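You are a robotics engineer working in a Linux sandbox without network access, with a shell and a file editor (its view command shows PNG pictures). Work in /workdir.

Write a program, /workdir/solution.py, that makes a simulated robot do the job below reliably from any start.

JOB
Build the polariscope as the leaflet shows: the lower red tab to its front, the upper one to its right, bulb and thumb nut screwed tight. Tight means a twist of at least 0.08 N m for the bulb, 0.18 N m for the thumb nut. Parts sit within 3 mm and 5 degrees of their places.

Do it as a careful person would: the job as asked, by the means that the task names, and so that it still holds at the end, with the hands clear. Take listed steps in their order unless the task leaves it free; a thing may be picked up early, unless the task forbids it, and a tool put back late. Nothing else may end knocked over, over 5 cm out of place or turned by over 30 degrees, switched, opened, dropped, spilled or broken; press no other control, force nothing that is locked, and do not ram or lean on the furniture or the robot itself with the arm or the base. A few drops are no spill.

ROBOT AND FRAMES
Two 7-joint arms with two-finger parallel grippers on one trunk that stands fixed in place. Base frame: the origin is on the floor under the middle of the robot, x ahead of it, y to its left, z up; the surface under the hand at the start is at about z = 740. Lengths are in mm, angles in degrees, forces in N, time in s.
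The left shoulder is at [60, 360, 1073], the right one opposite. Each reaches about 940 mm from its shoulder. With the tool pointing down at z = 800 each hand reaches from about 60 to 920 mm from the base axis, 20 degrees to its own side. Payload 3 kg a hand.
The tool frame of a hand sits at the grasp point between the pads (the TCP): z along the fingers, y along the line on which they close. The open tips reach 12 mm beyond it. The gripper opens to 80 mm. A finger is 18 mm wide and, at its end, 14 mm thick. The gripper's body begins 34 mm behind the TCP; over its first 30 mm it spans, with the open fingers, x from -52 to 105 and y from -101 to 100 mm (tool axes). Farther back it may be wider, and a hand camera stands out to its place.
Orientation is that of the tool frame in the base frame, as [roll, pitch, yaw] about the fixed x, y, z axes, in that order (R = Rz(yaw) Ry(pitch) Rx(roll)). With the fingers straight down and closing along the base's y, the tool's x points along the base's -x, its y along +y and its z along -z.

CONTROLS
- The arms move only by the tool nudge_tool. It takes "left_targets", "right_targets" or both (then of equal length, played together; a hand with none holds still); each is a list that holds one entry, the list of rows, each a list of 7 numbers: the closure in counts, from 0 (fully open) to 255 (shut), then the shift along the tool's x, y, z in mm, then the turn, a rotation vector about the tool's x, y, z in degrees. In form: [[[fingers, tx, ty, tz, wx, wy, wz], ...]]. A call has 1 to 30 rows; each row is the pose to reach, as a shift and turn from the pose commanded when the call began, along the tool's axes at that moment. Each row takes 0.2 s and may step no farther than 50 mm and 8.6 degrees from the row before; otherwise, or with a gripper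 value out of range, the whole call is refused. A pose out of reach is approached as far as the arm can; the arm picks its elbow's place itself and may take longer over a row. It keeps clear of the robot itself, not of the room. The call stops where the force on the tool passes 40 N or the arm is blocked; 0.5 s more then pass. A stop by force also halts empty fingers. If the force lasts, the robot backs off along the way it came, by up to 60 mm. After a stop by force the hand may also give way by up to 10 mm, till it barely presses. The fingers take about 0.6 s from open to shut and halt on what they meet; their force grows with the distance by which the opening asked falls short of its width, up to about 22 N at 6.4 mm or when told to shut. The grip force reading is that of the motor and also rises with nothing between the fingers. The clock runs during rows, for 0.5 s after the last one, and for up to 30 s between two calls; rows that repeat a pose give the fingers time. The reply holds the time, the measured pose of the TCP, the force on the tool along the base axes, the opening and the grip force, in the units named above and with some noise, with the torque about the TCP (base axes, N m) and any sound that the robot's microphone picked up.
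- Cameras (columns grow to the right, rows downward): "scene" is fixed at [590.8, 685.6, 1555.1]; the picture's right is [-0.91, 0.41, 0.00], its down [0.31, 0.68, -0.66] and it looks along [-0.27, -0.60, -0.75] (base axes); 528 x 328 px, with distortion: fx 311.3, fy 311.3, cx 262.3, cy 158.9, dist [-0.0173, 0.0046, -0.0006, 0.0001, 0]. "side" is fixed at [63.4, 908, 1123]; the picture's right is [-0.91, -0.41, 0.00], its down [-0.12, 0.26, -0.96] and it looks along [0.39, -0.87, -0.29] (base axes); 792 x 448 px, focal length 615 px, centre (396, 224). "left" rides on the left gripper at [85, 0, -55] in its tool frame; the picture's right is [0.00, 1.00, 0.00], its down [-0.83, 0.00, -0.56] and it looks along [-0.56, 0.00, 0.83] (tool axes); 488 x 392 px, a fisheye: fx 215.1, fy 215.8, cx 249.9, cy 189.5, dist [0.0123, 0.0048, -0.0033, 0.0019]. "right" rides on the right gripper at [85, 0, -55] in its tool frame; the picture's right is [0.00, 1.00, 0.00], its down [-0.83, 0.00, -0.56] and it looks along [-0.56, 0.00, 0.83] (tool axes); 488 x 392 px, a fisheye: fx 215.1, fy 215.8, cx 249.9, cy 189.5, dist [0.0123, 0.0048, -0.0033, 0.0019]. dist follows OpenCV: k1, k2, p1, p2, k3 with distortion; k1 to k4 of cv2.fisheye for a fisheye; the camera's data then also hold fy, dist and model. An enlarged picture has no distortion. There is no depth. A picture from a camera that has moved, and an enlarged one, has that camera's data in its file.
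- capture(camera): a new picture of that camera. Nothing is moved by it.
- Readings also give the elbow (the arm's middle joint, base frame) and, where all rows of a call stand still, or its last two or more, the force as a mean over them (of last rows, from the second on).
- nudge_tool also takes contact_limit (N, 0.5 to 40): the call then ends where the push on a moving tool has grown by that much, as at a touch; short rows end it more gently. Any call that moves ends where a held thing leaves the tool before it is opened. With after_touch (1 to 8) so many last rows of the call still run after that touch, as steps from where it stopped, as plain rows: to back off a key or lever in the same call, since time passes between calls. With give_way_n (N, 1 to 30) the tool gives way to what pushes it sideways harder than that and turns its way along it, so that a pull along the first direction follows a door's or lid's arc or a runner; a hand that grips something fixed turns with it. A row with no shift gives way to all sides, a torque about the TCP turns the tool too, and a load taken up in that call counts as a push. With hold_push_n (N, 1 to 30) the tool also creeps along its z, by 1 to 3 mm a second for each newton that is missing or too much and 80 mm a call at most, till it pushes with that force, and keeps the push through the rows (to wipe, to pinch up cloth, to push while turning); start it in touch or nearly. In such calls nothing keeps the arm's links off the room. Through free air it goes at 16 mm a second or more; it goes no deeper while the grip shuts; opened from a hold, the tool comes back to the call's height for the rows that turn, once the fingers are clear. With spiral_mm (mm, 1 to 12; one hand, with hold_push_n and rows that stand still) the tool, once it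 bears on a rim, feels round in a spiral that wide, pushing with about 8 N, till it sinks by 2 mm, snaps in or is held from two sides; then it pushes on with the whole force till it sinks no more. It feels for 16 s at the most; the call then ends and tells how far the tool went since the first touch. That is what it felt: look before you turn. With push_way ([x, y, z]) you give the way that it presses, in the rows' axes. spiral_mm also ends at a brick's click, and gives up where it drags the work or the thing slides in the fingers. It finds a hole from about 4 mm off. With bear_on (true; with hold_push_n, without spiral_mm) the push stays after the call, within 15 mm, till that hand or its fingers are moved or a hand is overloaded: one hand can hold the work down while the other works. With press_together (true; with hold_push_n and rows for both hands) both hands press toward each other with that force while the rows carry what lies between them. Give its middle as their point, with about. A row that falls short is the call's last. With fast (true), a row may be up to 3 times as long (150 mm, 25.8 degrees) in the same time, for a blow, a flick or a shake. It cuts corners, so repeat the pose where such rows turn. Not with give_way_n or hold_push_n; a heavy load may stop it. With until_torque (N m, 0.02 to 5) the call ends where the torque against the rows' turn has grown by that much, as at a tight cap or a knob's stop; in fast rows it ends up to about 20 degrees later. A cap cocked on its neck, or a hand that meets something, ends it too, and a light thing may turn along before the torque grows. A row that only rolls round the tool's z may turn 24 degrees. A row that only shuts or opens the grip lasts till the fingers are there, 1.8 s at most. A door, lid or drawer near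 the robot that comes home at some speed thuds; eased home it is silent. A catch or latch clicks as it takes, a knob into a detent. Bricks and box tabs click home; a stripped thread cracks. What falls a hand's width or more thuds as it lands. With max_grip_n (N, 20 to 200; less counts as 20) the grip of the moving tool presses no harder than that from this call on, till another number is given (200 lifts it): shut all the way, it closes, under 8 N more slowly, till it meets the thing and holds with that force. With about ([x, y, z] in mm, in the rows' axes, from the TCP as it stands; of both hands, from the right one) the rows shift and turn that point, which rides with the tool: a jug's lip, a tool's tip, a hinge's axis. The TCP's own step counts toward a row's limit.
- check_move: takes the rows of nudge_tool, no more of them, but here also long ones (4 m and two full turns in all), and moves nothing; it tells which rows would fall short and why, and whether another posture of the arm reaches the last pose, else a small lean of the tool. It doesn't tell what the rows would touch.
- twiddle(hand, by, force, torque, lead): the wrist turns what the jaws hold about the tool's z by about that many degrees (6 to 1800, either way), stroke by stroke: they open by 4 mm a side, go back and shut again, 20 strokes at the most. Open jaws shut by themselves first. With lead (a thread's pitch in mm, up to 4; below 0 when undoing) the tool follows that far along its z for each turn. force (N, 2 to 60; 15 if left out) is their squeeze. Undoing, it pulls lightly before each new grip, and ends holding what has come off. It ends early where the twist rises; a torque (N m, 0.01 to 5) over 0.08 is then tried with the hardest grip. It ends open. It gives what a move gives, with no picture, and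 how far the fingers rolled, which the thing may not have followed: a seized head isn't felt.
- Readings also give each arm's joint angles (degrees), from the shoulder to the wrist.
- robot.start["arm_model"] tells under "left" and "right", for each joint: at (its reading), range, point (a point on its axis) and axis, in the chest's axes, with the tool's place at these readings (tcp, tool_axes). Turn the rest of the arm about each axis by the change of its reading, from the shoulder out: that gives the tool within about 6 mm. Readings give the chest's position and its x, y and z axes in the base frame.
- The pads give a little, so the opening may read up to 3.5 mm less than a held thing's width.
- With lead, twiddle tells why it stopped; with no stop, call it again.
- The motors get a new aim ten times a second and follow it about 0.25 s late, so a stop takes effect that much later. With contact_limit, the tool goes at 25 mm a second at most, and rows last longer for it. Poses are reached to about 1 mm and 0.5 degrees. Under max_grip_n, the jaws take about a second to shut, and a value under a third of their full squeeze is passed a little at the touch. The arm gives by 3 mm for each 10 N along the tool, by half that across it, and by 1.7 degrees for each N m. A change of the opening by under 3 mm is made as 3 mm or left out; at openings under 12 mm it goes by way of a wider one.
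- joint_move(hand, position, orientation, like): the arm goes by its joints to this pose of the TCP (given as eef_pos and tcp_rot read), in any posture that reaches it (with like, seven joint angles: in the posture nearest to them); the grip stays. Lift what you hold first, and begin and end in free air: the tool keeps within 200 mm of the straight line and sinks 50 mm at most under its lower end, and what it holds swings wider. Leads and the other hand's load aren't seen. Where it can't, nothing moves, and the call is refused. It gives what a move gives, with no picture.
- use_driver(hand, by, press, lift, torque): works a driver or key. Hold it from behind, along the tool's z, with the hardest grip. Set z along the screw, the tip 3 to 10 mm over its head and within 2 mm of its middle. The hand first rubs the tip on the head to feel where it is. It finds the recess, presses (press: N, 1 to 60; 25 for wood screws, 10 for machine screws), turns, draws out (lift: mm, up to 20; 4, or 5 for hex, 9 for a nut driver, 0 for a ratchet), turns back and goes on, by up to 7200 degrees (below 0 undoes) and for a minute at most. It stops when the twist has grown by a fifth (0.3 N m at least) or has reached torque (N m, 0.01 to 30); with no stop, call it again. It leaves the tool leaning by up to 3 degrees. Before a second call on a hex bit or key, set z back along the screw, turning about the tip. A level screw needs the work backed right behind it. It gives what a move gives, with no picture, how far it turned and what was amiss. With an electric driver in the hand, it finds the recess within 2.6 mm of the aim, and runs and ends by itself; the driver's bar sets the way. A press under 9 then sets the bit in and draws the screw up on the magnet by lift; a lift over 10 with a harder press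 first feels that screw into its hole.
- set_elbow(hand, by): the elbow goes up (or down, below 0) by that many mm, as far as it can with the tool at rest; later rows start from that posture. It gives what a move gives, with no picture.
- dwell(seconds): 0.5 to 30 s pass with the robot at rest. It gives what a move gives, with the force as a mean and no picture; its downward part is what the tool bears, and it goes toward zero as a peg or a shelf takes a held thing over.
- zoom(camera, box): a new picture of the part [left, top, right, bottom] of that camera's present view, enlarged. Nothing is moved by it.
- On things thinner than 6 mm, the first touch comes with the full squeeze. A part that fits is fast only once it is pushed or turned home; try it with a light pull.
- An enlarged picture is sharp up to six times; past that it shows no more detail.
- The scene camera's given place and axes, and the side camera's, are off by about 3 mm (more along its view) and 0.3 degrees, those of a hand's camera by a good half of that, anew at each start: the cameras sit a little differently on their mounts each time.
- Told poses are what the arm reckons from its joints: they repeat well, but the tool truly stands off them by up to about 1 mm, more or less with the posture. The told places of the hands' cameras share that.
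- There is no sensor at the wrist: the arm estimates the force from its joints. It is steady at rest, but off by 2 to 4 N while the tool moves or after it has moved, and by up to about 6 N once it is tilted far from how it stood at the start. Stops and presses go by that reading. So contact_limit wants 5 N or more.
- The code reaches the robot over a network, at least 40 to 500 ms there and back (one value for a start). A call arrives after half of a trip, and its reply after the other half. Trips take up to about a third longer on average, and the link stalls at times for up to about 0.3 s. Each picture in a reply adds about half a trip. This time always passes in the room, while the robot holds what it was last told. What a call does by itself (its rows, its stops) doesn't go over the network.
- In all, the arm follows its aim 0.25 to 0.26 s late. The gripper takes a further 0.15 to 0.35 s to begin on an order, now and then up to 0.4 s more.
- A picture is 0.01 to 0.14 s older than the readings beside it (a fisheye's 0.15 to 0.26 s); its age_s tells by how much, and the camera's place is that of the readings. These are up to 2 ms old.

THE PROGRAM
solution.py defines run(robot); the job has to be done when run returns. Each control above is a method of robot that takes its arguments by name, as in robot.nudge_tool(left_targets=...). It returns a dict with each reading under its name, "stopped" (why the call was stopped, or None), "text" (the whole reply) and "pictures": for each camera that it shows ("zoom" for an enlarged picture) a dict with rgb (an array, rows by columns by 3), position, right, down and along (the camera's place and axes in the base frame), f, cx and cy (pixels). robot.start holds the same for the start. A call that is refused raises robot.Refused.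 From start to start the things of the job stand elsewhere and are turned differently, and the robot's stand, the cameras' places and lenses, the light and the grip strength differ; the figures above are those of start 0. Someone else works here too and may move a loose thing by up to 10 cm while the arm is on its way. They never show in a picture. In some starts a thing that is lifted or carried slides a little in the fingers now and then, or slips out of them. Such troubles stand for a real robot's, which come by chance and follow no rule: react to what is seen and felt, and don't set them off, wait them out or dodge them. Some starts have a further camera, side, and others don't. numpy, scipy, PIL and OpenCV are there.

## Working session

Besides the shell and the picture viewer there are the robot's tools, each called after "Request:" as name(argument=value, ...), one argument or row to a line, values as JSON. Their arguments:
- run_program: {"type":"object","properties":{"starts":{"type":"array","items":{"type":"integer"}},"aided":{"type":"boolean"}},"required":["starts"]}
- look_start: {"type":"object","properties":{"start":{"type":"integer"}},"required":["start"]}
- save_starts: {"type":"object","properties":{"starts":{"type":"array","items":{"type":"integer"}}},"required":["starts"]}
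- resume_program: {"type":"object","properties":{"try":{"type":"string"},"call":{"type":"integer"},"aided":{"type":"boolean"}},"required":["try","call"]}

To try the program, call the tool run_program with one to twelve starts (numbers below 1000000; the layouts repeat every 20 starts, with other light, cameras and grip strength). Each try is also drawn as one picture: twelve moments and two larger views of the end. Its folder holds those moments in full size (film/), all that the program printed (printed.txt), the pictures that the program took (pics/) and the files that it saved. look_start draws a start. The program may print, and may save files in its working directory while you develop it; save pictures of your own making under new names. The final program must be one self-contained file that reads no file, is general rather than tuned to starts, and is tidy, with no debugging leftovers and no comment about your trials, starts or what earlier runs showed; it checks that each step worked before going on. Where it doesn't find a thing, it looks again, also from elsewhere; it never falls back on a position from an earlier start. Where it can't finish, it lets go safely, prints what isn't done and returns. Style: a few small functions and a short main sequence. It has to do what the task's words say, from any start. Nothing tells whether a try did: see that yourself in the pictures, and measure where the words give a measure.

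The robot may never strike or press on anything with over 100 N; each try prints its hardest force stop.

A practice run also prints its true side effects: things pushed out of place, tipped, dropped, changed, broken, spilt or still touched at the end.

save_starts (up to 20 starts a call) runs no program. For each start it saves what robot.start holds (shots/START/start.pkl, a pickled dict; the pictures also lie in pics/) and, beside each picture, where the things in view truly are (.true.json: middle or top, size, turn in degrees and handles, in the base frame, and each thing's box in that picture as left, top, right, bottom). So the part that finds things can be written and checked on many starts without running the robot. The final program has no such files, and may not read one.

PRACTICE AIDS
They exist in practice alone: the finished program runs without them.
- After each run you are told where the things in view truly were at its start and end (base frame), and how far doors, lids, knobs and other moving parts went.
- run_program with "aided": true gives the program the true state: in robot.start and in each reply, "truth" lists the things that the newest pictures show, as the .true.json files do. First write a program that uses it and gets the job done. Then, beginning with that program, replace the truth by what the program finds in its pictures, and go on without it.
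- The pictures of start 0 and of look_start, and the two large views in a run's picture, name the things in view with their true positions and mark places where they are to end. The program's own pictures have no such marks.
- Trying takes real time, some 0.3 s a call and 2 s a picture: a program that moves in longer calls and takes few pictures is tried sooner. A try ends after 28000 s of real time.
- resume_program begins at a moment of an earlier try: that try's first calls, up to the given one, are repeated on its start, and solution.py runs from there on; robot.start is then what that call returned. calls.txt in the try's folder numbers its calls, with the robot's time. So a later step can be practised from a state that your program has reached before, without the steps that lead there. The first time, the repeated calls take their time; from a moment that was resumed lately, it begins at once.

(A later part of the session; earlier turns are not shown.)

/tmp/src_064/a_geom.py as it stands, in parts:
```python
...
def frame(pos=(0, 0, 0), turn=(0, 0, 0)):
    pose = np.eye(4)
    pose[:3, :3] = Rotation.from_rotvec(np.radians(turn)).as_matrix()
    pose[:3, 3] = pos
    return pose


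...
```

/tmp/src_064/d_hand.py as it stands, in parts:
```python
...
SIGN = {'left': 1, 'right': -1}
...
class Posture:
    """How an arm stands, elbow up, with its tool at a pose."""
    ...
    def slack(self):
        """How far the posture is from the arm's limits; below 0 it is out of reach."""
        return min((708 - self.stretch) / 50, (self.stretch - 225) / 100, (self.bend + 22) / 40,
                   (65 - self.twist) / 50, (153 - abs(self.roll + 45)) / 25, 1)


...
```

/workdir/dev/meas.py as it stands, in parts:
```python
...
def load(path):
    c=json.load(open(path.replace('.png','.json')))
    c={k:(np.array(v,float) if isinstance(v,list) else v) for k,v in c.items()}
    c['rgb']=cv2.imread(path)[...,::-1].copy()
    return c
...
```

View /workdir/runs/065_start175/film.png

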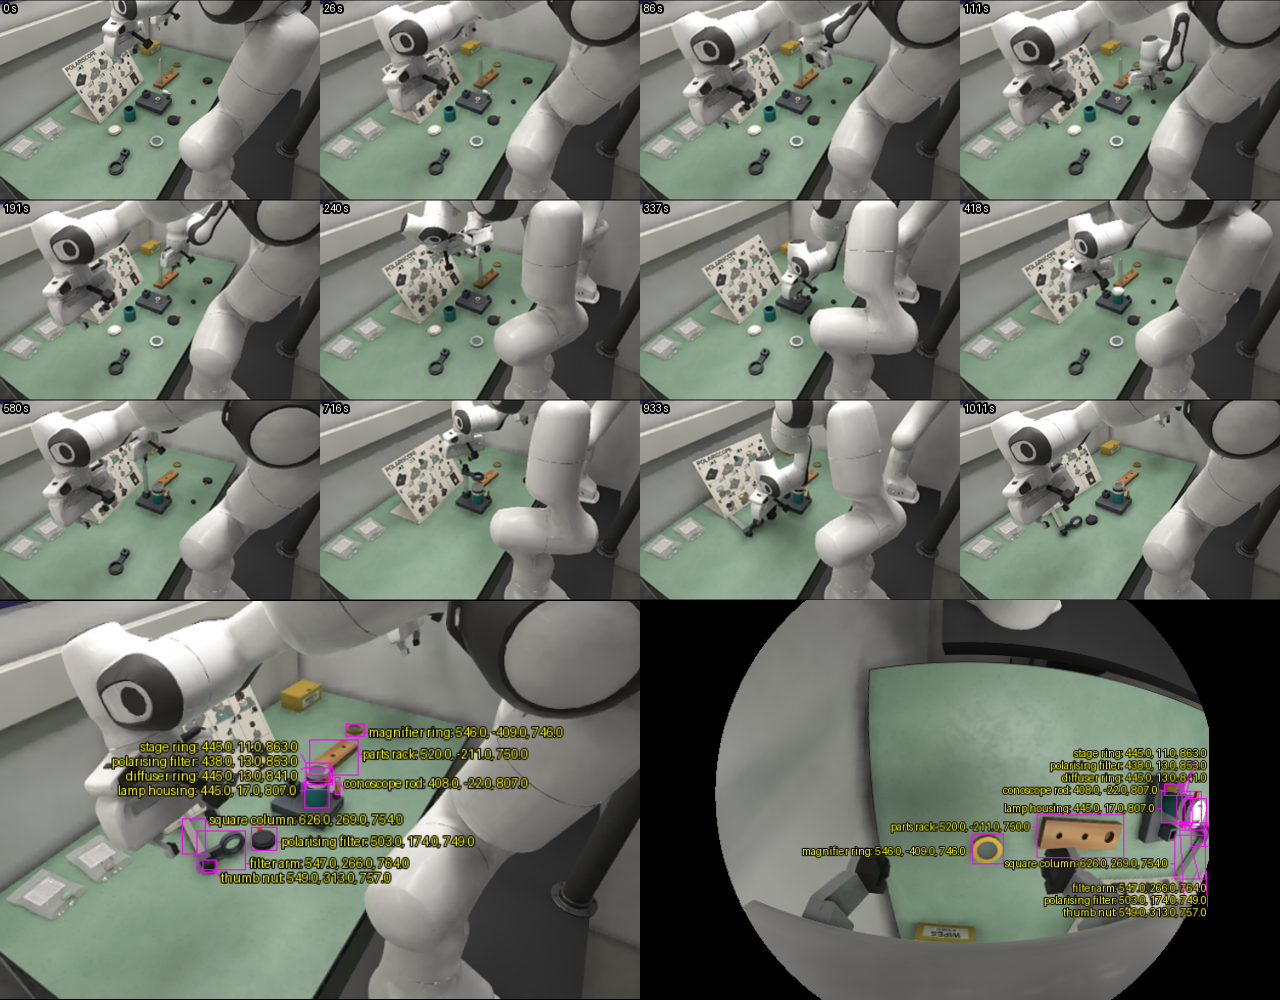

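```bash
cd /workdir; ls runs/065_start175 runs/065_start175/film; ls runs/065_start175/pics | tail -60 | tr '\n' ' '; sed -n 320,362p runs/065_start175/calls.txt; cat dev/tail.py; cat dev/build.sh; cat dev/show.py; cat dev/resume.py
```

```text
runs/065_start175:
calls.txt
film
film.png
pics
printed.txt
solution.py

runs/065_start175/film:
00_0s.png
01_26s.png
02_86s.png
03_111s.png
04_191s.png
05_240s.png
06_337s.png
07_418s.png
08_580s.png
09_716s.png
10_933s.png
11_1011s.png
273_zoom.json 273_zoom.png 274_zoom.json 274_zoom.png 278_zoom.json 278_zoom.png 281_zoom.json 281_zoom.png 283_zoom.json 283_zoom.png 287_zoom.json 287_zoom.png 288_zoom.json 288_zoom.png 296_zoom.json 296_zoom.png 304_zoom.json 304_zoom.png 312_zoom.json 312_zoom.png 313_zoom.json 313_zoom.png 321_zoom.json 321_zoom.png 324_zoom.json 324_zoom.png 331_zoom.json 331_zoom.png 332_zoom.json 332_zoom.png 372_zoom.json 372_zoom.png 377_zoom.json 377_zoom.png 386_zoom.json 386_zoom.png 387_zoom.json 387_zoom.png 411_zoom.json 411_zoom.png 417_zoom.json 417_zoom.png 427_zoom.json 427_zoom.png 429_zoom.json 429_zoom.png 432_zoom.json 432_zoom.png 434_zoom.json 434_zoom.png 438_zoom.json 438_zoom.png 443_zoom.json 443_zoom.png 447_zoom.json 447_zoom.png 450_zoom.json 450_zoom.png 453_zoom.json 453_zoom.png 320 803.8 s nudge_tool
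321 804.7 s nudge_tool
322 806.2 s nudge_tool
323 807.4 s nudge_tool
324 809.0 s nudge_tool
325 811.4 s nudge_tool
326 811.7 s zoom
327 815.5 s nudge_tool
328 818.4 s nudge_tool
329 820.0 s set_elbow
330 824.4 s nudge_tool
331 824.6 s zoom
332 827.3 s nudge_tool
333 830.6 s nudge_tool
334 832.2 s nudge_tool
335 834.0 s nudge_tool
336 837.8 s nudge_tool
337 841.3 s nudge_tool
338 844.9 s nudge_tool
339 845.1 s zoom
340 845.9 s zoom
341 852.6 s nudge_tool
342 856.7 s nudge_tool
343 860.7 s nudge_tool
344 866.5 s nudge_tool
345 867.5 s set_elbow
346 869.2 s nudge_tool
347 870.2 s nudge_tool
348 873.5 s nudge_tool
349 874.9 s nudge_tool
350 876.4 s nudge_tool
351 877.7 s nudge_tool
352 879.8 s joint_move
353 882.1 s nudge_tool
354 883.2 s set_elbow
355 884.2 s nudge_tool
356 886.3 s nudge_tool
357 894.5 s joint_move
358 898.5 s nudge_tool
359 902.3 s nudge_tool
360 906.0 s nudge_tool
361 909.8 s nudge_tool
362 912.7 s nudge_tool


import pickle, time, traceback
_LOG, _R = [], {}
_NAMES = {id(v): k for k, v in list(globals().items()) if isinstance(v, Shape)}
def _note(kind, **kw):
    _LOG.append(dict(kind=kind, t=_R.get('t'), n=_R.get('n'), **kw))
class _Robot:
    def __init__(self, robot):
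        self._r, self.start, self.Refused = robot, robot.start, robot.Refused
        _R.update(n=0, t=0)
    def __getattr__(self, name):
        f = getattr(self._r, name)
        def call(**kw):
            r = f(**kw); _R['n'] += 1; _R['t'] = r.get('time', _R['t'])
            if r.get('truth'): _R['truth'] = r['truth']
            _note('call', name=name, args={k: v for k, v in kw.items()}, reply={k: v for k, v in r.items() if k not in ('pictures', 'truth')})
            return r
        return call
_fit = fit
def fit(views, shape, pose, spread, pivot=None):
    out = _fit(views, shape, pose, spread, pivot)
    if not _R.get('survey'):
        v = views[0]
        _note('fit', shape=_NAMES.get(id(shape), 'pads'), before=pose, after=out[0], support=out[1], spread=spread, pivot=pivot,
              jpg=cv2.imencode('.png', v.rgb)[1], camera=v.camera, f=v.focal, c=v.centre, truth=_R.get('truth'),
              blockers=[(_NAMES.get(id(s), None) or 2 * (s.solids[0].at[1] - 7), p) for s, p in v.blockers])
    return out
_survey = Bench.survey
def _sv(self, *a, **k):
    _R['survey'] = True
    try: return _survey(self, *a, **k)
    finally:
        _R['survey'] = False; _note('survey', poses={t.name: t.pose for t in self.things})
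Bench.survey = _sv
def _trace(name):
    f = globals()[name]
    def g(*a, **k):
        _note('enter', name=name, what=[x.name if isinstance(x, Thing) else x.side for x in a if isinstance(x, (Thing, Hand))])
        try: return f(*a, **k)
        except Trouble as e:
            _note('trouble', name=name, text=str(e)); raise
    globals()[name] = g
for _n in 'topple set_right set_aside turn_over press_home put_away install take close_on let_go lower slide_rack pass_over sight_seat screw check'.split():
    if _n in globals(): _trace(_n)
_run = run
def run(robot):
    try: _run(_Robot(robot))
    except Exception: print(traceback.format_exc()[-900:])
    finally: pickle.dump(_LOG, open('log.pkl', 'wb'))
_install = install
def install(bench, part):
    if _DROP.get(part.name): _arm_drop(bench, part)
    return _install(bench, part)
def _arm_drop(bench, part):
    for hand in bench.hands:
        def drop(poses, settle=2, hand=hand):
            if hand.part is not part or not _DROP.get(part.name) or len(poses) < 6: return Hand.follow(hand, poses, settle)
            k = max(2, int(_DROP.pop(part.name) * min(len(poses), 22))); rows = poses[:k + 3]; g = min(hand.reading('opening') + 20, 80)
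            part.trail = list(np.linspace(part.pose, rows[-1] @ hand.hold, 4)); hand.part = part.pose = None
            hand.send([between(hand.pose, q) for q in rows], [0] * (k - 2) + [g] * (len(rows) - k + 2)); hand.gap = g
            raise Lost('DROPPED')
        hand.follow = drop
_DROP = {}
_RANDOM_DROPS = 0
_run2 = run
def run(robot):
    if _RANDOM_DROPS:
        rng = np.random.default_rng(int(robot.start['pictures']['left']['rgb'][::37, ::41].sum()))
        names = ['bulb', 'lamp housing', 'diffuser', 'lower filter', 'stage', 'rod', 'column', 'filter arm', 'thumb nut', 'upper filter', 'magnifier']
        _DROP.update({str(n): round(rng.uniform(0.15, 0.9), 2) for n in rng.choice(names, _RANDOM_DROPS, replace=False)}); print(_DROP)
    _run2(robot)
_SLID = 0
_lower = lower
def lower(bench, hand, place, entry):
    if entry and _SLID:
        d = np.random.default_rng(_R['n']).uniform(2.5, _SLID); n = _R['n']
        hand.hold = between(hand.pose, raised(hand.pose @ hand.hold, d))
        ok = _lower(bench, hand, place, entry); print('%s %.1f %s %d calls;' % (hand.part.name, d, ok, _R['n'] - n), end=' ')
        return ok
    return _lower(bench, hand, place, entry)
cd /workdir; cat src/[a-h]_*.py > solution.py; [ "$1" = final ] || cat dev/tail.py >> solution.py; python3 -c "import ast;ast.parse(open('solution.py').read())"
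from plan import *
FLAT_RING_SHAPE=STAGE
def last(k=None):
    ds=sorted(glob.glob('runs/*'),key=lambda d:(int(d[5:8]),int(d.split('start')[1])))
    return ds[-1] if k is None else [d for d in ds if d.endswith('_start'+k) or d[5:]==k][-1]
def mkview(e):
    bl=[(globals()[s] if isinstance(s,str) else fingers(s),p) for s,p in e['blockers']]
    return View(dict(rgb=cv2.imdecode(e['jpg'],1),f=e['f'],cx=e['c'][0],cy=e['c'][1]),e['camera'],bl)
def terr(e):
    best=None
    for t in e['truth'] or []:
        k,p=true_pose(t)
        if k and SH.get(k) is globals().get(e['shape']):
            d=e['after'][:3,3]-p[:3,3]
            if best is None or np.linalg.norm(d)<np.linalg.norm(best): best=d
    return best
def trace(d,lo=0,hi=1e9,calls=False):
    L=log(d); k=-1
    for e in L:
        k+=e['kind']=='fit'
        if not lo<=e['n']<=hi: continue
        if e['kind']=='enter' and e['name'] in('topple','turn_over','press_home','put_away','install','set_right','set_aside','pass_over','screw'): print('#%d t%.0f'%(e['n'],e['t']),e['name'],*e['what'])
        if e['kind']=='trouble' and e['name']=='install': print('  TROUBLE',e['text'])
        if e['kind']=='fit' and e['support']>=max(x['support'] for x in L if x['kind']=='fit' and x['n']==e['n']):
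            ch=between(e['before'],e['after']); te=terr(e)
            print('  f%d #%d %s s%.2f d%s r%s'%(k,e['n'],e['shape'],e['support'],(e['after']-e['before'])[:3,3].round(1),turn_of(ch).round(1)),'' if te is None else 'err%s'%te.round(1))
        if e['kind']=='call':
            r=e['reply']; a=e['args']; side='left' if 'left_targets' in a else 'right'
            opts={x:v for x,v in a.items() if 'targets' not in x and x!='push_way'}
            if e['name']=='nudge_tool' and (calls or r['stopped'] and 'contact_limit' not in a or 'spiral_mm' in a):
                print('   #%d'%e['n'],side[0],len(a[side+'_targets'][0]),opts or '',r[side+'_eef_pos'],'F',r[side+'_wrist_force'],'Tz',r[side+'_ft_torque'][2],'o',r[side+'_opening'],(r['stopped'] or '')[:70])
def sheet(d,idx,cols=5,size=330):
    F=[e for e in log(d) if e['kind']=='fit']; ims=[]
    for k in idx:
        if k>=len(F): break
        e=F[k]; v=mkview(e); sh=globals().get(e['shape']) or Pads(40)
        im=cv2.resize(overlay(v,[(sh,e['after'])],1.0),(size,size),interpolation=cv2.INTER_AREA); cv2.putText(im,'%d %s %.2f'%(k,e['shape'],e['support']),(3,16),0,.5,(255,255,0),1); ims.append(im)
    grid(ims,min(cols,len(ims)),'pics/sheet.png')
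if __name__=='__main__':
    a=sys.argv[1:]; d=last(a[1] if len(a)>1 and a[1]!='-' else None); n=[int(x) for x in a[2:]]
    if a[0] in 'tc': print(d); trace(d,*n[:2],**({'calls':True} if a[0]=='c' else {}))
    if a[0]=='s': sheet(d,n,size=330 if len(n)>6 else 520,cols=5 if len(n)>6 else 3)
    if a[0]=='r': sheet(d,range(*n))
"""appends a harness to solution.py that takes up a logged try at a call: resume.py <try> <call> <steps to run> [code]"""
from show import *
import subprocess
d=last(sys.argv[1]); n=int(sys.argv[2]); L=[e for e in log(d) if e['n']<=n]
poses={k:None if p is None else p.tolist() for k,p in [e for e in L if e['kind']=='survey'][-1]['poses'].items()}
poses['base']=[e for e in L if e['kind']=='fit' and e['shape']=='BASE'][-1]['after'].tolist()
mounts=[between(c['after'],c['camera']).tolist() for c in L if c['kind']=='fit' and c['shape']=='pads'][-2:]
cur=[e for e in L if e['kind']=='enter' and e['name']=='install'][-1]['what'][0]
subprocess.run(['sh','dev/build.sh'])
open('solution.py','a').write(f'''
def _run(robot):
    robot.start = dict(robot.start, pictures={{s: robot.capture(camera=s)['pictures'][s] for s in ('left', 'right')}})
    bench = Bench(robot); parts = leaflet_steps(bench.base); bench.things += parts
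    for t in bench.things: t.pose = np.array({poses!r}[t.name]) if {poses!r}[t.name] else None
    for h, m in zip(bench.hands, {mounts!r}): h.mount = np.array(m); h.gap = h.reading('opening')
    bench.leaflet.fixed = True; bench.base.level(); left, right = bench.hands
    bench.top = Delaunay(np.array([(250, -650), (900, -650), (900, 650), (250, 650.)]))
    k = [p.name for p in parts].index({cur!r}); part = parts[k]
    for p in parts[:k]: p.pose = raised(p.place(bench.base), -p.thread[0] if p.thread else 0); p.fixed = p.parent.fixed = True
    try: {sys.argv[4] if len(sys.argv)>4 else 'pass'}
    except Trouble as e: print('first:', e)
    for p in parts[k:k + {sys.argv[3]}]: print(p.name, persist(bench, install, p))
    persist(bench, finish)
''')
```

```bash
cd /workdir; sh dev/build.sh; cd runs/065_start175/pics; python3 - <<'E'
import json,glob,numpy as np,cv2
fs=sorted(glob.glob('*_zoom.json'))[-22:]
ims=[]
for f in fs[:10]:
    j=json.load(open(f)); print(f,{k:np.round(v,2).tolist() if not isinstance(v,str) else v for k,v in j.items() if k in('position','along','right')})
    im=cv2.resize(cv2.imread(f[:-4]+'png'),(300,300)); cv2.putText(im,f[:3],(3,16),0,.5,(255,255,0),1); ims.append(im)
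cv2.imwrite('/workdir/pics/s175.png',np.vstack([np.hstack(ims[:5]),np.hstack(ims[5:10])]))
E
```

```text
304_zoom.json {'position': [457.1, 358.8, 875.7], 'right': [0.12, -0.99, -0.0], 'along': [-0.56, -0.07, -0.83]}
312_zoom.json {'position': [514.3, 46.2, 1021.3], 'right': [1.0, -0.0, -0.01], 'along': [-0.01, -0.56, -0.83]}
313_zoom.json {'position': [514.3, 46.2, 1021.3], 'right': [1.0, -0.0, -0.01], 'along': [-0.01, -0.56, -0.83]}
321_zoom.json {'position': [513.9, 75.8, 1041.1], 'right': [1.0, -0.0, -0.0], 'along': [-0.0, -0.56, -0.83]}
324_zoom.json {'position': [293.0, -35.8, 864.9], 'right': [1.0, -0.0, 0.0], 'along': [-0.0, -0.56, -0.83]}
331_zoom.json {'position': [464.0, 48.2, 1042.5], 'right': [0.5, 0.87, 0.0], 'along': [0.49, -0.28, -0.83]}
332_zoom.json {'position': [464.0, 48.1, 1042.6], 'right': [0.5, 0.87, 0.0], 'along': [0.49, -0.28, -0.83]}
372_zoom.json {'position': [457.0, 26.6, 1065.8], 'right': [0.11, 0.99, 0.0], 'along': [0.56, -0.06, -0.83]}
377_zoom.json {'position': [285.5, -336.6, 900.1], 'right': [-0.7, 0.71, -0.0], 'along': [0.05, 0.05, -1.0]}
386_zoom.json {'position': [433.0, 11.1, 1064.6], 'right': [0.71, -0.71, -0.01], 'along': [-0.06, -0.05, -1.0]}
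```

Request:
run_program(
  starts=[175],
)

```text
start 175: the program ran to its end; ended at 905 s after 354 calls; force stops 0; side effects: none; picture: runs/066_start175/film.png
truly, at the start (base frame, mm): lamp housing middle [516.0, 166.0, 771.0], turned -20.0 degrees; diffuser ring middle [525.0, 273.0, 749.0], turned 29.0 degrees; polarising filter middle [322.0, 75.0, 749.0], turned -24.0 degrees; stage ring middle [326.0, 234.0, 746.0], turned 162.0 degrees; conoscope rod middle [514.0, -271.0, 779.0], turned -95.0 degrees; square column middle [525.0, -147.0, 833.0], turned -95.0 degrees; filter arm middle [400.0, 395.0, 753.0], turned -173.0 degrees; polarising filter middle [300.0, -319.0, 749.0], turned 179.0 degrees; magnifier ring middle [546.0, -409.0, 746.0], turned 127.0 degrees; bulb middle [451.0, -88.0, 753.0], turned 105.0 degrees; thumb nut middle [295.0, -93.0, 748.0], turned -136.0 degrees; parts rack middle [520.0, -211.0, 750.0], turned -95.0 degrees; polariscope base middle [470.0, 20.0, 775.0], turned -90.0 degrees; leaflet middle [721.0, 68.0, 873.0], turned -86.0 degrees; wipe box middle [810.0, -500.0, 770.0], turned -94.0 degrees
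truly, at the end (base frame, mm): lamp housing middle [443.0, 20.0, 805.0], turned -50.0 degrees; diffuser ring middle [443.0, 20.0, 839.0], turned -1.0 degrees; polarising filter middle [437.0, 20.0, 852.0], turned -90.0 degrees; stage ring middle [444.0, 20.0, 861.0], turned 145.0 degrees; conoscope rod middle [407.0, -23.0, 807.0], turned -75.0 degrees; square column middle [513.0, 20.0, 861.0], turned -90.0 degrees; filter arm middle [470.0, 21.0, 929.0], turned -90.0 degrees; polarising filter middle [443.0, 15.0, 936.0], turned 0.0 degrees; magnifier ring middle [443.0, 21.0, 945.0], turned 172.0 degrees; bulb middle [444.0, 20.0, 801.0], turned 48.0 degrees; thumb nut middle [512.0, 21.0, 950.0], turned 97.0 degrees; parts rack middle [520.0, -212.0, 750.0], turned -95.0 degrees
bulb: the bulb is not where it was
filter arm: it slipped out of the fingers
magnifier: it slipped out of the fingers
```

View /workdir/pics/s175.png

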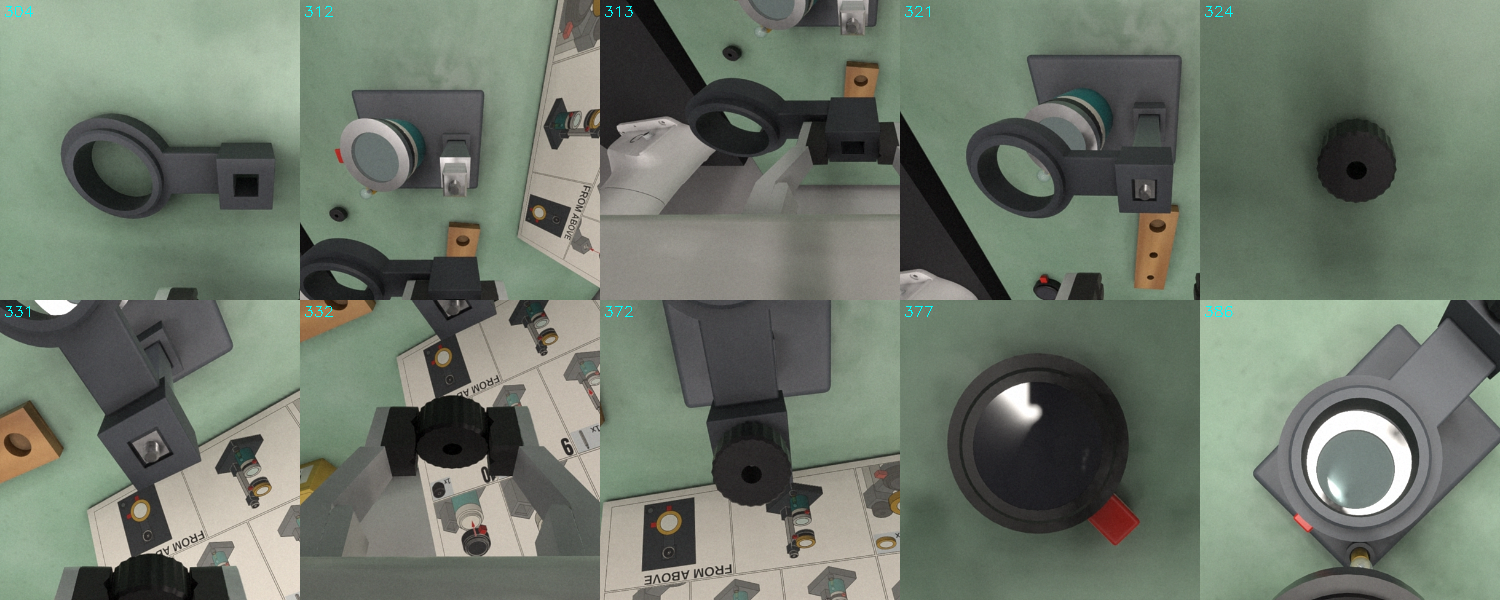

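```bash
cd /workdir; cat > solution.py <<'E'
def run(robot):
    r = robot.dwell(seconds=0.5)
    for k in ('right_eef_pos','right_tcp_rot','right_joint angles','right_elbow','right_opening','right_wrist_force','left_eef_pos','left_tcp_rot','left_joint angles'): print(k, r[k], end='; ')
    print(robot.start.get('stopped'), robot.start['text'][:400])
E
```

```text
(no output)
```

Request:
resume_program(
  try="065_start175",
  call=340,
)

```text
start 175: the program ran to its end; ended at 847 s after 1 calls; force stops 0; side effects: ps analyser is still touched; picture: runs/067_start175/film.png
truly, at the start (base frame, mm): lamp housing middle [516.0, 166.0, 771.0], turned -20.0 degrees; diffuser ring middle [525.0, 273.0, 749.0], turned 29.0 degrees; polarising filter middle [322.0, 75.0, 749.0], turned -24.0 degrees; stage ring middle [326.0, 234.0, 746.0], turned 162.0 degrees; conoscope rod middle [514.0, -271.0, 779.0], turned -95.0 degrees; square column middle [525.0, -147.0, 833.0], turned -95.0 degrees; filter arm middle [400.0, 395.0, 753.0], turned -173.0 degrees; polarising filter middle [300.0, -319.0, 749.0], turned 179.0 degrees; magnifier ring middle [546.0, -409.0, 746.0], turned 127.0 degrees; bulb middle [451.0, -88.0, 753.0], turned 105.0 degrees; thumb nut middle [295.0, -93.0, 748.0], turned -136.0 degrees; parts rack middle [520.0, -211.0, 750.0], turned -95.0 degrees; polariscope base middle [470.0, 20.0, 775.0], turned -90.0 degrees; leaflet middle [721.0, 68.0, 873.0], turned -86.0 degrees; wipe box middle [810.0, -500.0, 770.0], turned -94.0 degrees
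truly, at the end (base frame, mm): lamp housing middle [444.0, 20.0, 805.0], turned -50.0 degrees; diffuser ring middle [444.0, 20.0, 839.0], turned -1.0 degrees; polarising filter middle [437.0, 20.0, 852.0], turned -90.0 degrees; stage ring middle [444.0, 20.0, 861.0], turned 147.0 degrees; conoscope rod middle [407.0, -23.0, 807.0], turned -75.0 degrees; square column middle [514.0, 20.0, 861.0], turned -89.0 degrees; filter arm middle [472.0, 19.0, 929.0], turned -89.0 degrees; polarising filter middle [399.0, -29.0, 969.0], turned 0.0 degrees; magnifier ring middle [546.0, -409.0, 746.0], turned 127.0 degrees; bulb middle [444.0, 20.0, 801.0], turned 179.0 degrees; thumb nut middle [514.0, 20.0, 950.0], turned 97.0 degrees; polariscope base middle [469.0, 20.0, 775.0], turned -90.0 degrees; parts rack middle [520.0, -211.0, 750.0], turned -95.0 degrees; leaflet middle [721.0, 68.0, 873.0], turned -86.0 degrees
right_eef_pos [399.9, -21.8, 975.7]; right_tcp_rot [-179.7, -29.6, 44.9]; right_joint angles [64.1, -9.5, -24.0, 157.1, -22.8, 2.3, -163.0]; right_elbow [100.0, -355.1, 1396.8]; right_opening 57.0; right_wrist_force [0.1, -0.7, -0.8]; left_eef_pos [399.5, 450.0, 1039.7]; left_tcp_rot [-179.9, -19.9, 179.9]; left_joint angles [11.4, -22.0, -22.6, 142.2, -11.2, 78.5, -4.2]; None 2.21 times; it has an f, cx and cy of its own
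```

Request:
resume_program(
  try="065_start175",
  call=342,
)

```text
start 175: the program ran to its end; ended at 858 s after 1 calls; force stops 0; side effects: ps analyser is still touched; picture: runs/068_start175/film.png
truly, at the start (base frame, mm): lamp housing middle [516.0, 166.0, 771.0], turned -20.0 degrees; diffuser ring middle [525.0, 273.0, 749.0], turned 29.0 degrees; polarising filter middle [322.0, 75.0, 749.0], turned -24.0 degrees; stage ring middle [326.0, 234.0, 746.0], turned 162.0 degrees; conoscope rod middle [514.0, -271.0, 779.0], turned -95.0 degrees; square column middle [525.0, -147.0, 833.0], turned -95.0 degrees; filter arm middle [400.0, 395.0, 753.0], turned -173.0 degrees; polarising filter middle [300.0, -319.0, 749.0], turned 179.0 degrees; magnifier ring middle [546.0, -409.0, 746.0], turned 127.0 degrees; bulb middle [451.0, -88.0, 753.0], turned 105.0 degrees; thumb nut middle [295.0, -93.0, 748.0], turned -136.0 degrees; parts rack middle [520.0, -211.0, 750.0], turned -95.0 degrees; polariscope base middle [470.0, 20.0, 775.0], turned -90.0 degrees; leaflet middle [721.0, 68.0, 873.0], turned -86.0 degrees; wipe box middle [810.0, -500.0, 770.0], turned -94.0 degrees
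truly, at the end (base frame, mm): lamp housing middle [444.0, 20.0, 805.0], turned -50.0 degrees; diffuser ring middle [444.0, 20.0, 839.0], turned -1.0 degrees; polarising filter middle [437.0, 20.0, 852.0], turned -90.0 degrees; stage ring middle [444.0, 20.0, 861.0], turned 147.0 degrees; conoscope rod middle [407.0, -23.0, 807.0], turned -75.0 degrees; square column middle [514.0, 20.0, 861.0], turned -89.0 degrees; filter arm middle [472.0, 19.0, 929.0], turned -89.0 degrees; polarising filter middle [425.0, 6.0, 969.0], turned 177.0 degrees; magnifier ring middle [546.0, -409.0, 746.0], turned 127.0 degrees; thumb nut middle [514.0, 20.0, 950.0], turned 97.0 degrees; polariscope base middle [469.0, 20.0, 775.0], turned -90.0 degrees; parts rack middle [520.0, -211.0, 750.0], turned -95.0 degrees; leaflet middle [721.0, 68.0, 873.0], turned -86.0 degrees
right_eef_pos [423.8, -1.1, 976.1]; right_tcp_rot [-179.8, -29.8, -138.9]; right_joint angles [38.7, 17.7, 6.0, 106.9, -0.2, 85.2, 3.7]; right_elbow [191.0, -244.1, 1348.8]; right_opening 57.0; right_wrist_force [-2.1, -1.3, -0.2]; left_eef_pos [399.6, 450.2, 1039.6]; left_tcp_rot [-179.9, -19.9, 179.9]; left_joint angles [11.4, -22.0, -22.6, 142.2, -11.2, 78.5, -4.2]; None time: 856.7
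left_eef_pos: [399.6, 450.2, 1039.5]
left_tcp_rot: [-179.9, -19.9, 179.9]
left_wrist_force: [-0.5, -0.9, 1.2]
left_mean force: [-0.46, -0.93, 1.25]
left_ft_torque: [0.17, -0.12, -0.08]
left_opening: 39.8
left_grip_force: 0.1
left_joint angles: [11.4, -22.0, -22.6, 142.2, -11.2, 78.5, -4.2]
left_elbow: [19.9, 399.9, 1395.1]
right_eef_pos: [423.8, -1.1, 976.1]
right_tcp_rot: [-179.8, -29
```

Request:
resume_program(
  try="065_start175",
  call=344,
)

```text
start 175: the program ran to its end; ended at 868 s after 1 calls; force stops 0; side effects: ps analyser is still touched; picture: runs/069_start175/film.png
truly, at the start (base frame, mm): lamp housing middle [516.0, 166.0, 771.0], turned -20.0 degrees; diffuser ring middle [525.0, 273.0, 749.0], turned 29.0 degrees; polarising filter middle [322.0, 75.0, 749.0], turned -24.0 degrees; stage ring middle [326.0, 234.0, 746.0], turned 162.0 degrees; conoscope rod middle [514.0, -271.0, 779.0], turned -95.0 degrees; square column middle [525.0, -147.0, 833.0], turned -95.0 degrees; filter arm middle [400.0, 395.0, 753.0], turned -173.0 degrees; polarising filter middle [300.0, -319.0, 749.0], turned 179.0 degrees; magnifier ring middle [546.0, -409.0, 746.0], turned 127.0 degrees; bulb middle [451.0, -88.0, 753.0], turned 105.0 degrees; thumb nut middle [295.0, -93.0, 748.0], turned -136.0 degrees; parts rack middle [520.0, -211.0, 750.0], turned -95.0 degrees; polariscope base middle [470.0, 20.0, 775.0], turned -90.0 degrees; leaflet middle [721.0, 68.0, 873.0], turned -86.0 degrees; wipe box middle [810.0, -500.0, 770.0], turned -94.0 degrees
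truly, at the end (base frame, mm): lamp housing middle [444.0, 20.0, 805.0], turned -50.0 degrees; diffuser ring middle [444.0, 20.0, 839.0], turned -1.0 degrees; polarising filter middle [437.0, 20.0, 852.0], turned -90.0 degrees; stage ring middle [444.0, 20.0, 861.0], turned 147.0 degrees; conoscope rod middle [407.0, -23.0, 807.0], turned -75.0 degrees; square column middle [514.0, 20.0, 861.0], turned -89.0 degrees; filter arm middle [472.0, 19.0, 929.0], turned -89.0 degrees; polarising filter middle [444.0, 11.0, 967.0], turned 1.0 degrees; magnifier ring middle [546.0, -409.0, 746.0], turned 127.0 degrees; thumb nut middle [514.0, 20.0, 950.0], turned 97.0 degrees; polariscope base middle [469.0, 20.0, 775.0], turned -90.0 degrees; leaflet middle [721.0, 68.0, 873.0], turned -86.0 degrees; parts rack middle [520.0, -211.0, 750.0], turned -95.0 degrees
right_eef_pos [445.1, 17.7, 974.3]; right_tcp_rot [-179.4, -31.6, 45.6]; right_joint angles [136.7, 39.6, -88.9, 139.2, 87.4, 32.2, 118.5]; right_elbow [-31.0, -161.2, 1314.9]; right_opening 57.0; right_wrist_force [-1.9, -0.5, 0.6]; left_eef_pos [399.7, 450.1, 1039.5]; left_tcp_rot [-179.9, -19.9, 179.9]; left_joint angles [11.4, -22.0, -22.5, 142.1, -11.2, 78.5, -4.2]; None time: 866.5
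left_eef_pos: [399.7, 450.2, 1039.5]
left_tcp_rot: [-179.9, -19.9, 179.9]
left_wrist_force: [-0.1, -1.1, 2.5]
left_ft_torque: [0.17, -0.12, 0.01]
left_opening: 39.8
left_grip_force: 0.1
left_joint angles: [11.4, -22.0, -22.6, 142.2, -11.2, 78.5, -4.2]
left_elbow: [19.9, 399.9, 1395.1]
right_eef_pos: [445.2, 17.7, 974.3]
right_tcp_rot: [-179.5, -31.6, 45.6]
right_wrist_force: [-1.8, -0.
```

```bash
cd /workdir; cat > solution.py <<'E'
def run(robot):
    r = robot.dwell(seconds=0.5)
    for k in ('right_eef_pos','right_tcp_rot','right_joint angles','right_elbow','right_opening','right_wrist_force'): print(k[6:], r[k], end='; ')
    print(robot.start.get('stopped'), [l for l in robot.start['text'].split('\n') if not l.startswith(('left_','right_','chest'))])
E
cat src/[a-e]_*.py > /tmp/lib175.py; cd /tmp; python3 - <<'E'
from lib175 import *
def P(pos,rot): return frame(pos,np.degrees(Rotation.from_euler('xyz',rot,degrees=True).as_rotvec()))
for pos,rot in (([399.9,-21.8,975.7],[-179.7,-29.6,44.9]),([444,17,966],[-179.7,-29.6,44.9]),([444,27,966],[-179.7,-29.6,44.9]),([444,27,945],[-179.7,-29.6,44.9]),([444,27,1015],[-179.7,-29.6,44.9]),([444,27,1035],[-179.7,-29.6,44.9])):
    p=Posture('right',P(pos,rot)); print(pos,'stretch %.0f twist %.0f bend %.0f roll %.0f heading %.0f slack %.2f'%(p.stretch,p.twist,p.bend,p.roll,p.heading,p.slack()))
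E
python3 -c "
import pickle;s=pickle.load(open(__import__('glob').glob('/workdir/shots/*/start.pkl')[0],'rb'));print([j['range'] for j in s['arm_model']['right']['joints']] if 'joints' in s['arm_model']['right'] else s['arm_model']['right'])"
```

```text
[399.9, -21.8, 975.7] stretch 304 twist 30 bend 2 roll -211 heading 255 slack -0.53
[444, 17, 966] stretch 361 twist 37 bend 2 roll -219 heading 262 slack -0.86
[444, 27, 966] stretch 368 twist 8 bend 2 roll -188 heading 233 slack 0.40
[444, 27, 945] stretch 367 twist 4 bend -1 roll -183 heading 229 slack 0.52
[444, 27, 1015] stretch 375 twist 1 bend 10 roll -180 heading 226 slack 0.71
[444, 27, 1035] stretch 379 twist 1 bend 13 roll -180 heading 225 slack 0.71
{'at': [-16.81, -23.13, 1.33, 147.71, 0.59, 55.44, -15.91], 'range': [[-164.0, 164.0], [-99.0, 99.0], [-164.0, 164.0], [6.0, 174.0], [-164.0, 164.0], [-33.0, 179.0], [-209.0, 119.0]], 'point': [[60.0, -360.0, 0.0], [60.0, -360.0, 0.0], [-58.8, -324.1, 290.6], [14.4, -344.2, 323.0], [363.6, -443.1, 172.9], [363.6, -443.1, 172.9], [448.1, -467.3, 65.9]], 'axis': [[0.0, 0.0, 1.0], [0.2892, 0.9573, 0.0], [-0.376, 0.1136, 0.9196], [0.2688, 0.9632, -0.0091], [0.7916, -0.2262, -0.5676], [0.2744, 0.9616, -0.0006], [-0.0007, -0.0004, -1.0]], 'slides': [False, False, False, False, False, False, False], 'tcp': [448.1, -467.3, -34.1], 'tool_axes': [[-1.0, 0.0003, 0.0007], [0.0003, 1.0, -0.0004], [-0.0007, -0.0004, -1.0]]}
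```

Request:
resume_program(
  try="065_start175",
  call=347,
)

```text
start 175: the program ran to its end; ended at 872 s after 1 calls; force stops 0; side effects: ps analyser is still touched; picture: runs/070_start175/film.png
truly, at the start (base frame, mm): lamp housing middle [516.0, 166.0, 771.0], turned -20.0 degrees; diffuser ring middle [525.0, 273.0, 749.0], turned 29.0 degrees; polarising filter middle [322.0, 75.0, 749.0], turned -24.0 degrees; stage ring middle [326.0, 234.0, 746.0], turned 162.0 degrees; conoscope rod middle [514.0, -271.0, 779.0], turned -95.0 degrees; square column middle [525.0, -147.0, 833.0], turned -95.0 degrees; filter arm middle [400.0, 395.0, 753.0], turned -173.0 degrees; polarising filter middle [300.0, -319.0, 749.0], turned 179.0 degrees; magnifier ring middle [546.0, -409.0, 746.0], turned 127.0 degrees; bulb middle [451.0, -88.0, 753.0], turned 105.0 degrees; thumb nut middle [295.0, -93.0, 748.0], turned -136.0 degrees; parts rack middle [520.0, -211.0, 750.0], turned -95.0 degrees; polariscope base middle [470.0, 20.0, 775.0], turned -90.0 degrees; leaflet middle [721.0, 68.0, 873.0], turned -86.0 degrees; wipe box middle [810.0, -500.0, 770.0], turned -94.0 degrees
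truly, at the end (base frame, mm): lamp housing middle [444.0, 20.0, 805.0], turned -50.0 degrees; diffuser ring middle [444.0, 20.0, 839.0], turned -1.0 degrees; polarising filter middle [437.0, 20.0, 852.0], turned -90.0 degrees; stage ring middle [444.0, 20.0, 861.0], turned 147.0 degrees; conoscope rod middle [407.0, -23.0, 807.0], turned -75.0 degrees; square column middle [514.0, 20.0, 861.0], turned -89.0 degrees; filter arm middle [472.0, 19.0, 929.0], turned -89.0 degrees; polarising filter middle [445.0, 13.0, 957.0], turned 1.0 degrees; magnifier ring middle [546.0, -409.0, 746.0], turned 127.0 degrees; thumb nut middle [514.0, 20.0, 950.0], turned 97.0 degrees; polariscope base middle [469.0, 20.0, 775.0], turned -90.0 degrees; leaflet middle [721.0, 68.0, 873.0], turned -86.0 degrees; parts rack middle [520.0, -211.0, 750.0], turned -95.0 degrees
eef_pos [445.7, 20.6, 963.7]; tcp_rot [-179.8, -30.9, 45.4]; joint angles [135.1, 46.2, -87.8, 138.4, 91.1, 37.0, 118.9]; elbow [-45.0, -139.2, 1288.9]; opening 57.0; wrist_force [0.4, -0.3, 1.0]; None ['time: 870.2', 'right hand out of reach, approached as far as the arm can: row 1 (row 1: joint 7 at its end (1 is at the shoulder); short by 4.0 mm and 0.0 degrees)', "right joints allow a turn about the tool's z of: [0.0, -330.0]"]
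```

Request:
resume_program(
  try="065_start175",
  call=351,
)

```text
start 175: the program ran to its end; ended at 879 s after 1 calls; force stops 0; side effects: none; picture: runs/071_start175/film.png
truly, at the start (base frame, mm): lamp housing middle [516.0, 166.0, 771.0], turned -20.0 degrees; diffuser ring middle [525.0, 273.0, 749.0], turned 29.0 degrees; polarising filter middle [322.0, 75.0, 749.0], turned -24.0 degrees; stage ring middle [326.0, 234.0, 746.0], turned 162.0 degrees; conoscope rod middle [514.0, -271.0, 779.0], turned -95.0 degrees; square column middle [525.0, -147.0, 833.0], turned -95.0 degrees; filter arm middle [400.0, 395.0, 753.0], turned -173.0 degrees; polarising filter middle [300.0, -319.0, 749.0], turned 179.0 degrees; magnifier ring middle [546.0, -409.0, 746.0], turned 127.0 degrees; bulb middle [451.0, -88.0, 753.0], turned 105.0 degrees; thumb nut middle [295.0, -93.0, 748.0], turned -136.0 degrees; parts rack middle [520.0, -211.0, 750.0], turned -95.0 degrees; polariscope base middle [470.0, 20.0, 775.0], turned -90.0 degrees; leaflet middle [721.0, 68.0, 873.0], turned -86.0 degrees; wipe box middle [810.0, -500.0, 770.0], turned -94.0 degrees
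truly, at the end (base frame, mm): lamp housing middle [444.0, 20.0, 805.0], turned -50.0 degrees; diffuser ring middle [444.0, 20.0, 839.0], turned -1.0 degrees; polarising filter middle [437.0, 20.0, 852.0], turned -90.0 degrees; stage ring middle [444.0, 20.0, 861.0], turned 147.0 degrees; conoscope rod middle [407.0, -23.0, 807.0], turned -75.0 degrees; square column middle [513.0, 20.0, 861.0], turned -90.0 degrees; filter arm middle [470.0, 20.0, 929.0], turned -90.0 degrees; polarising filter middle [443.0, 14.0, 936.0], turned -1.0 degrees; magnifier ring middle [546.0, -409.0, 746.0], turned 127.0 degrees; thumb nut middle [512.0, 20.0, 950.0], turned 96.0 degrees; polariscope base middle [469.0, 20.0, 775.0], turned -90.0 degrees; leaflet middle [721.0, 68.0, 873.0], turned -86.0 degrees; parts rack middle [520.0, -211.0, 750.0], turned -95.0 degrees
eef_pos [445.2, 21.2, 950.0]; tcp_rot [-179.6, -30.2, 44.3]; joint angles [133.0, 42.9, -84.2, 138.1, 90.3, 33.3, 119.4]; elbow [-31.2, -141.8, 1299.0]; opening 72.0; wrist_force [-0.6, 0.8, 0.8]; None ['time: 877.7', 'right hand out of reach, approached as far as the arm can: row 1 (row 1: joint 7 at its end (1 is at the shoulder); short by 24.0 mm and 0.0 degrees)', "right joints allow a turn about the tool's z of: [0.0, -330.0]"]
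```

Request:
resume_program(
  try="065_start175",
  call=353,
)

```text
start 175: the program ran to its end; ended at 885 s after 1 calls; force stops 1, the hardest at 58 N; side effects: none; picture: runs/072_start175/film.png
truly, at the start (base frame, mm): lamp housing middle [516.0, 166.0, 771.0], turned -20.0 degrees; diffuser ring middle [525.0, 273.0, 749.0], turned 29.0 degrees; polarising filter middle [322.0, 75.0, 749.0], turned -24.0 degrees; stage ring middle [326.0, 234.0, 746.0], turned 162.0 degrees; conoscope rod middle [514.0, -271.0, 779.0], turned -95.0 degrees; square column middle [525.0, -147.0, 833.0], turned -95.0 degrees; filter arm middle [400.0, 395.0, 753.0], turned -173.0 degrees; polarising filter middle [300.0, -319.0, 749.0], turned 179.0 degrees; magnifier ring middle [546.0, -409.0, 746.0], turned 127.0 degrees; bulb middle [451.0, -88.0, 753.0], turned 105.0 degrees; thumb nut middle [295.0, -93.0, 748.0], turned -136.0 degrees; parts rack middle [520.0, -211.0, 750.0], turned -95.0 degrees; polariscope base middle [470.0, 20.0, 775.0], turned -90.0 degrees; leaflet middle [721.0, 68.0, 873.0], turned -86.0 degrees; wipe box middle [810.0, -500.0, 770.0], turned -94.0 degrees
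truly, at the end (base frame, mm): lamp housing middle [444.0, 20.0, 805.0], turned -50.0 degrees; diffuser ring middle [444.0, 19.0, 839.0], turned -1.0 degrees; polarising filter middle [438.0, 20.0, 852.0], turned -90.0 degrees; stage ring middle [444.0, 19.0, 861.0], turned 147.0 degrees; conoscope rod middle [407.0, -23.0, 807.0], turned -77.0 degrees; square column middle [513.0, 21.0, 861.0], turned -90.0 degrees; filter arm middle [470.0, 21.0, 929.0], turned -90.0 degrees; polarising filter middle [442.0, 16.0, 937.0], turned 0.0 degrees; magnifier ring middle [546.0, -409.0, 746.0], turned 127.0 degrees; thumb nut middle [512.0, 22.0, 950.0], turned 96.0 degrees; polariscope base middle [469.0, 20.0, 775.0], turned -90.0 degrees; leaflet middle [721.0, 68.0, 873.0], turned -86.0 degrees; parts rack middle [520.0, -211.0, 750.0], turned -95.0 degrees
eef_pos [430.4, 19.3, 972.1]; tcp_rot [-179.8, -12.1, 57.5]; joint angles [128.8, 77.2, -99.0, 130.9, 85.2, 82.5, 118.7]; elbow [-68.0, -71.1, 1154.8]; opening 72.0; wrist_force [-1.4, -0.8, 0.4]; None ['time: 883.8', "right joints allow a turn about the tool's z of: [0.0, -330.0]", 'stops so far: 1, the hardest at 58 N']
```

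```bash
cd /workdir; cat > dev/postures.py <<'E'
import pickle,glob,numpy as np
rows=[]
for d in sorted(glob.glob('runs/0[3-9]*/log.pkl')):
    try: L=pickle.load(open(d,'rb'))
    except Exception as e: continue
    last={}
    for e in L:
        if e['kind']=='call' and e['name']=='nudge_tool':
            s='left' if 'left_targets' in e['args'] else 'right'; r=e['reply']
            v=np.r_[r[s+'_eef_pos'],r[s+'_tcp_rot'],r[s+'_joint angles']]
            if s not in last or np.abs(v-last[s])[6:].max()>3:
                rows.append((d[5:-8],e['n'],s,v)); last[s]=v
pickle.dump(rows,open('/tmp/postures.pkl','wb')); print(len(rows),len({r[0] for r in rows}))
E
python3 dev/postures.py; cd /tmp; cat > ev.py <<'E'
import pickle,sys
from lib175 import *
rows=pickle.load(open('/tmp/postures.pkl','rb'))
def P(v): return frame(v[:3],np.degrees(Rotation.from_euler('xyz',v[3:6],degrees=True).as_rotvec()))
J=np.array([r[3][6:] for r in rows]); S=np.array([SIGN[r[2]] for r in rows]); poses=[P(r[3]) for r in rows]
def table(cls):
    M=np.array([(p.twist,p.bend,p.roll,p.slack()) for p in (cls(r[2],q) for r,q in zip(rows,poses))])
    for lo,hi in((-40,-15),(-15,-5),(-5,5),(5,15),(15,25),(25,40),(40,70),(70,180)):
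        m=(J[:,5]>=lo)&(J[:,5]<hi); e=M[m,2]-J[m,6]
        print(lo,hi,m.sum(),'roll err pct',np.percentile(np.abs(e),[50,90,99,100]).round(0),'|j5|',np.percentile(np.abs(J[m,4]),[50,90,100]).round(0),'twist',np.percentile(M[m,0],[50,90,100]).round(0),'slack<0: %.2f'%(M[m,3]<0).mean())
    return M
if __name__=='__main__':
    M=table(Posture)
    print('j7',np.percentile(J[:,6],[0,.1,1,99,99.9,100]))
E
python3 ev.py
```

```text
15645 117
-40 -15 8 roll err pct [35. 74. 85. 86.] |j5| [16. 25. 35.] twist [32. 54. 54.] slack<0: 1.00
-15 -5 11 roll err pct [102. 302. 303. 303.] |j5| [ 65.  90. 139.] twist [77. 85. 86.] slack<0: 0.55
-5 5 126 roll err pct [ 11.  37. 259. 314.] |j5| [13. 27. 62.] twist [ 3. 31. 82.] slack<0: 0.06
5 15 1073 roll err pct [  8.  19.  28. 173.] |j5| [ 10.  26. 126.] twist [ 1.  2. 77.] slack<0: 0.00
15 25 1677 roll err pct [ 7. 16. 22. 97.] |j5| [ 10.  22. 131.] twist [ 0.  1. 76.] slack<0: 0.01
25 40 3786 roll err pct [ 6. 13. 22. 74.] |j5| [ 9. 21. 84.] twist [ 0.  2. 87.] slack<0: 0.00
40 70 5687 roll err pct [  3.   8.  17. 177.] |j5| [  5.  19. 126.] twist [  0.   9. 126.] slack<0: 0.00
70 180 3277 roll err pct [ 2.  8. 22. 30.] |j5| [  6.  20. 111.] twist [  4.  10. 110.] slack<0: 0.01
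j7 [-203.8    -186.8492 -136.5      85.712   101.9424  116.7   ]
```

```bash
cd /workdir/runs/065_start179; cat printed.txt; tail -32 calls.txt | tr '\n' ';'; python3 - <<'E'
import glob,cv2,numpy as np
fs=sorted(glob.glob('pics/*_zoom.png'))[-6:]
ims=[cv2.resize(cv2.imread(f),(460,460)) for f in fs]
cv2.imwrite('/workdir/pics/s179.png',np.vstack([np.hstack(ims[:3]),np.hstack(ims[3:])]));print(fs)
E
```

```text
318 740.5 s nudge_tool;319 740.6 s zoom;320 743.3 s nudge_tool;321 746.5 s nudge_tool;322 748.4 s nudge_tool;323 749.6 s nudge_tool;324 751.0 s nudge_tool;325 753.7 s nudge_tool;326 753.8 s zoom;327 759.0 s nudge_tool;328 761.5 s nudge_tool;329 765.5 s nudge_tool;330 765.5 s zoom;331 768.0 s nudge_tool;332 771.2 s nudge_tool;333 773.1 s nudge_tool;334 774.7 s nudge_tool;335 777.8 s nudge_tool;336 780.6 s nudge_tool;337 780.7 s zoom;338 781.3 s zoom;339 784.8 s nudge_tool;340 786.4 s nudge_tool;341 788.4 s nudge_tool;342 789.6 s nudge_tool;343 791.0 s nudge_tool;344 793.4 s nudge_tool;345 793.5 s zoom;346 797.0 s nudge_tool;347 797.0 s zoom;348 800.6 s nudge_tool;349 803.6 s nudge_tool;['pics/371_zoom.png', 'pics/375_zoom.png', 'pics/382_zoom.png', 'pics/383_zoom.png', 'pics/391_zoom.png', 'pics/393_zoom.png']
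```

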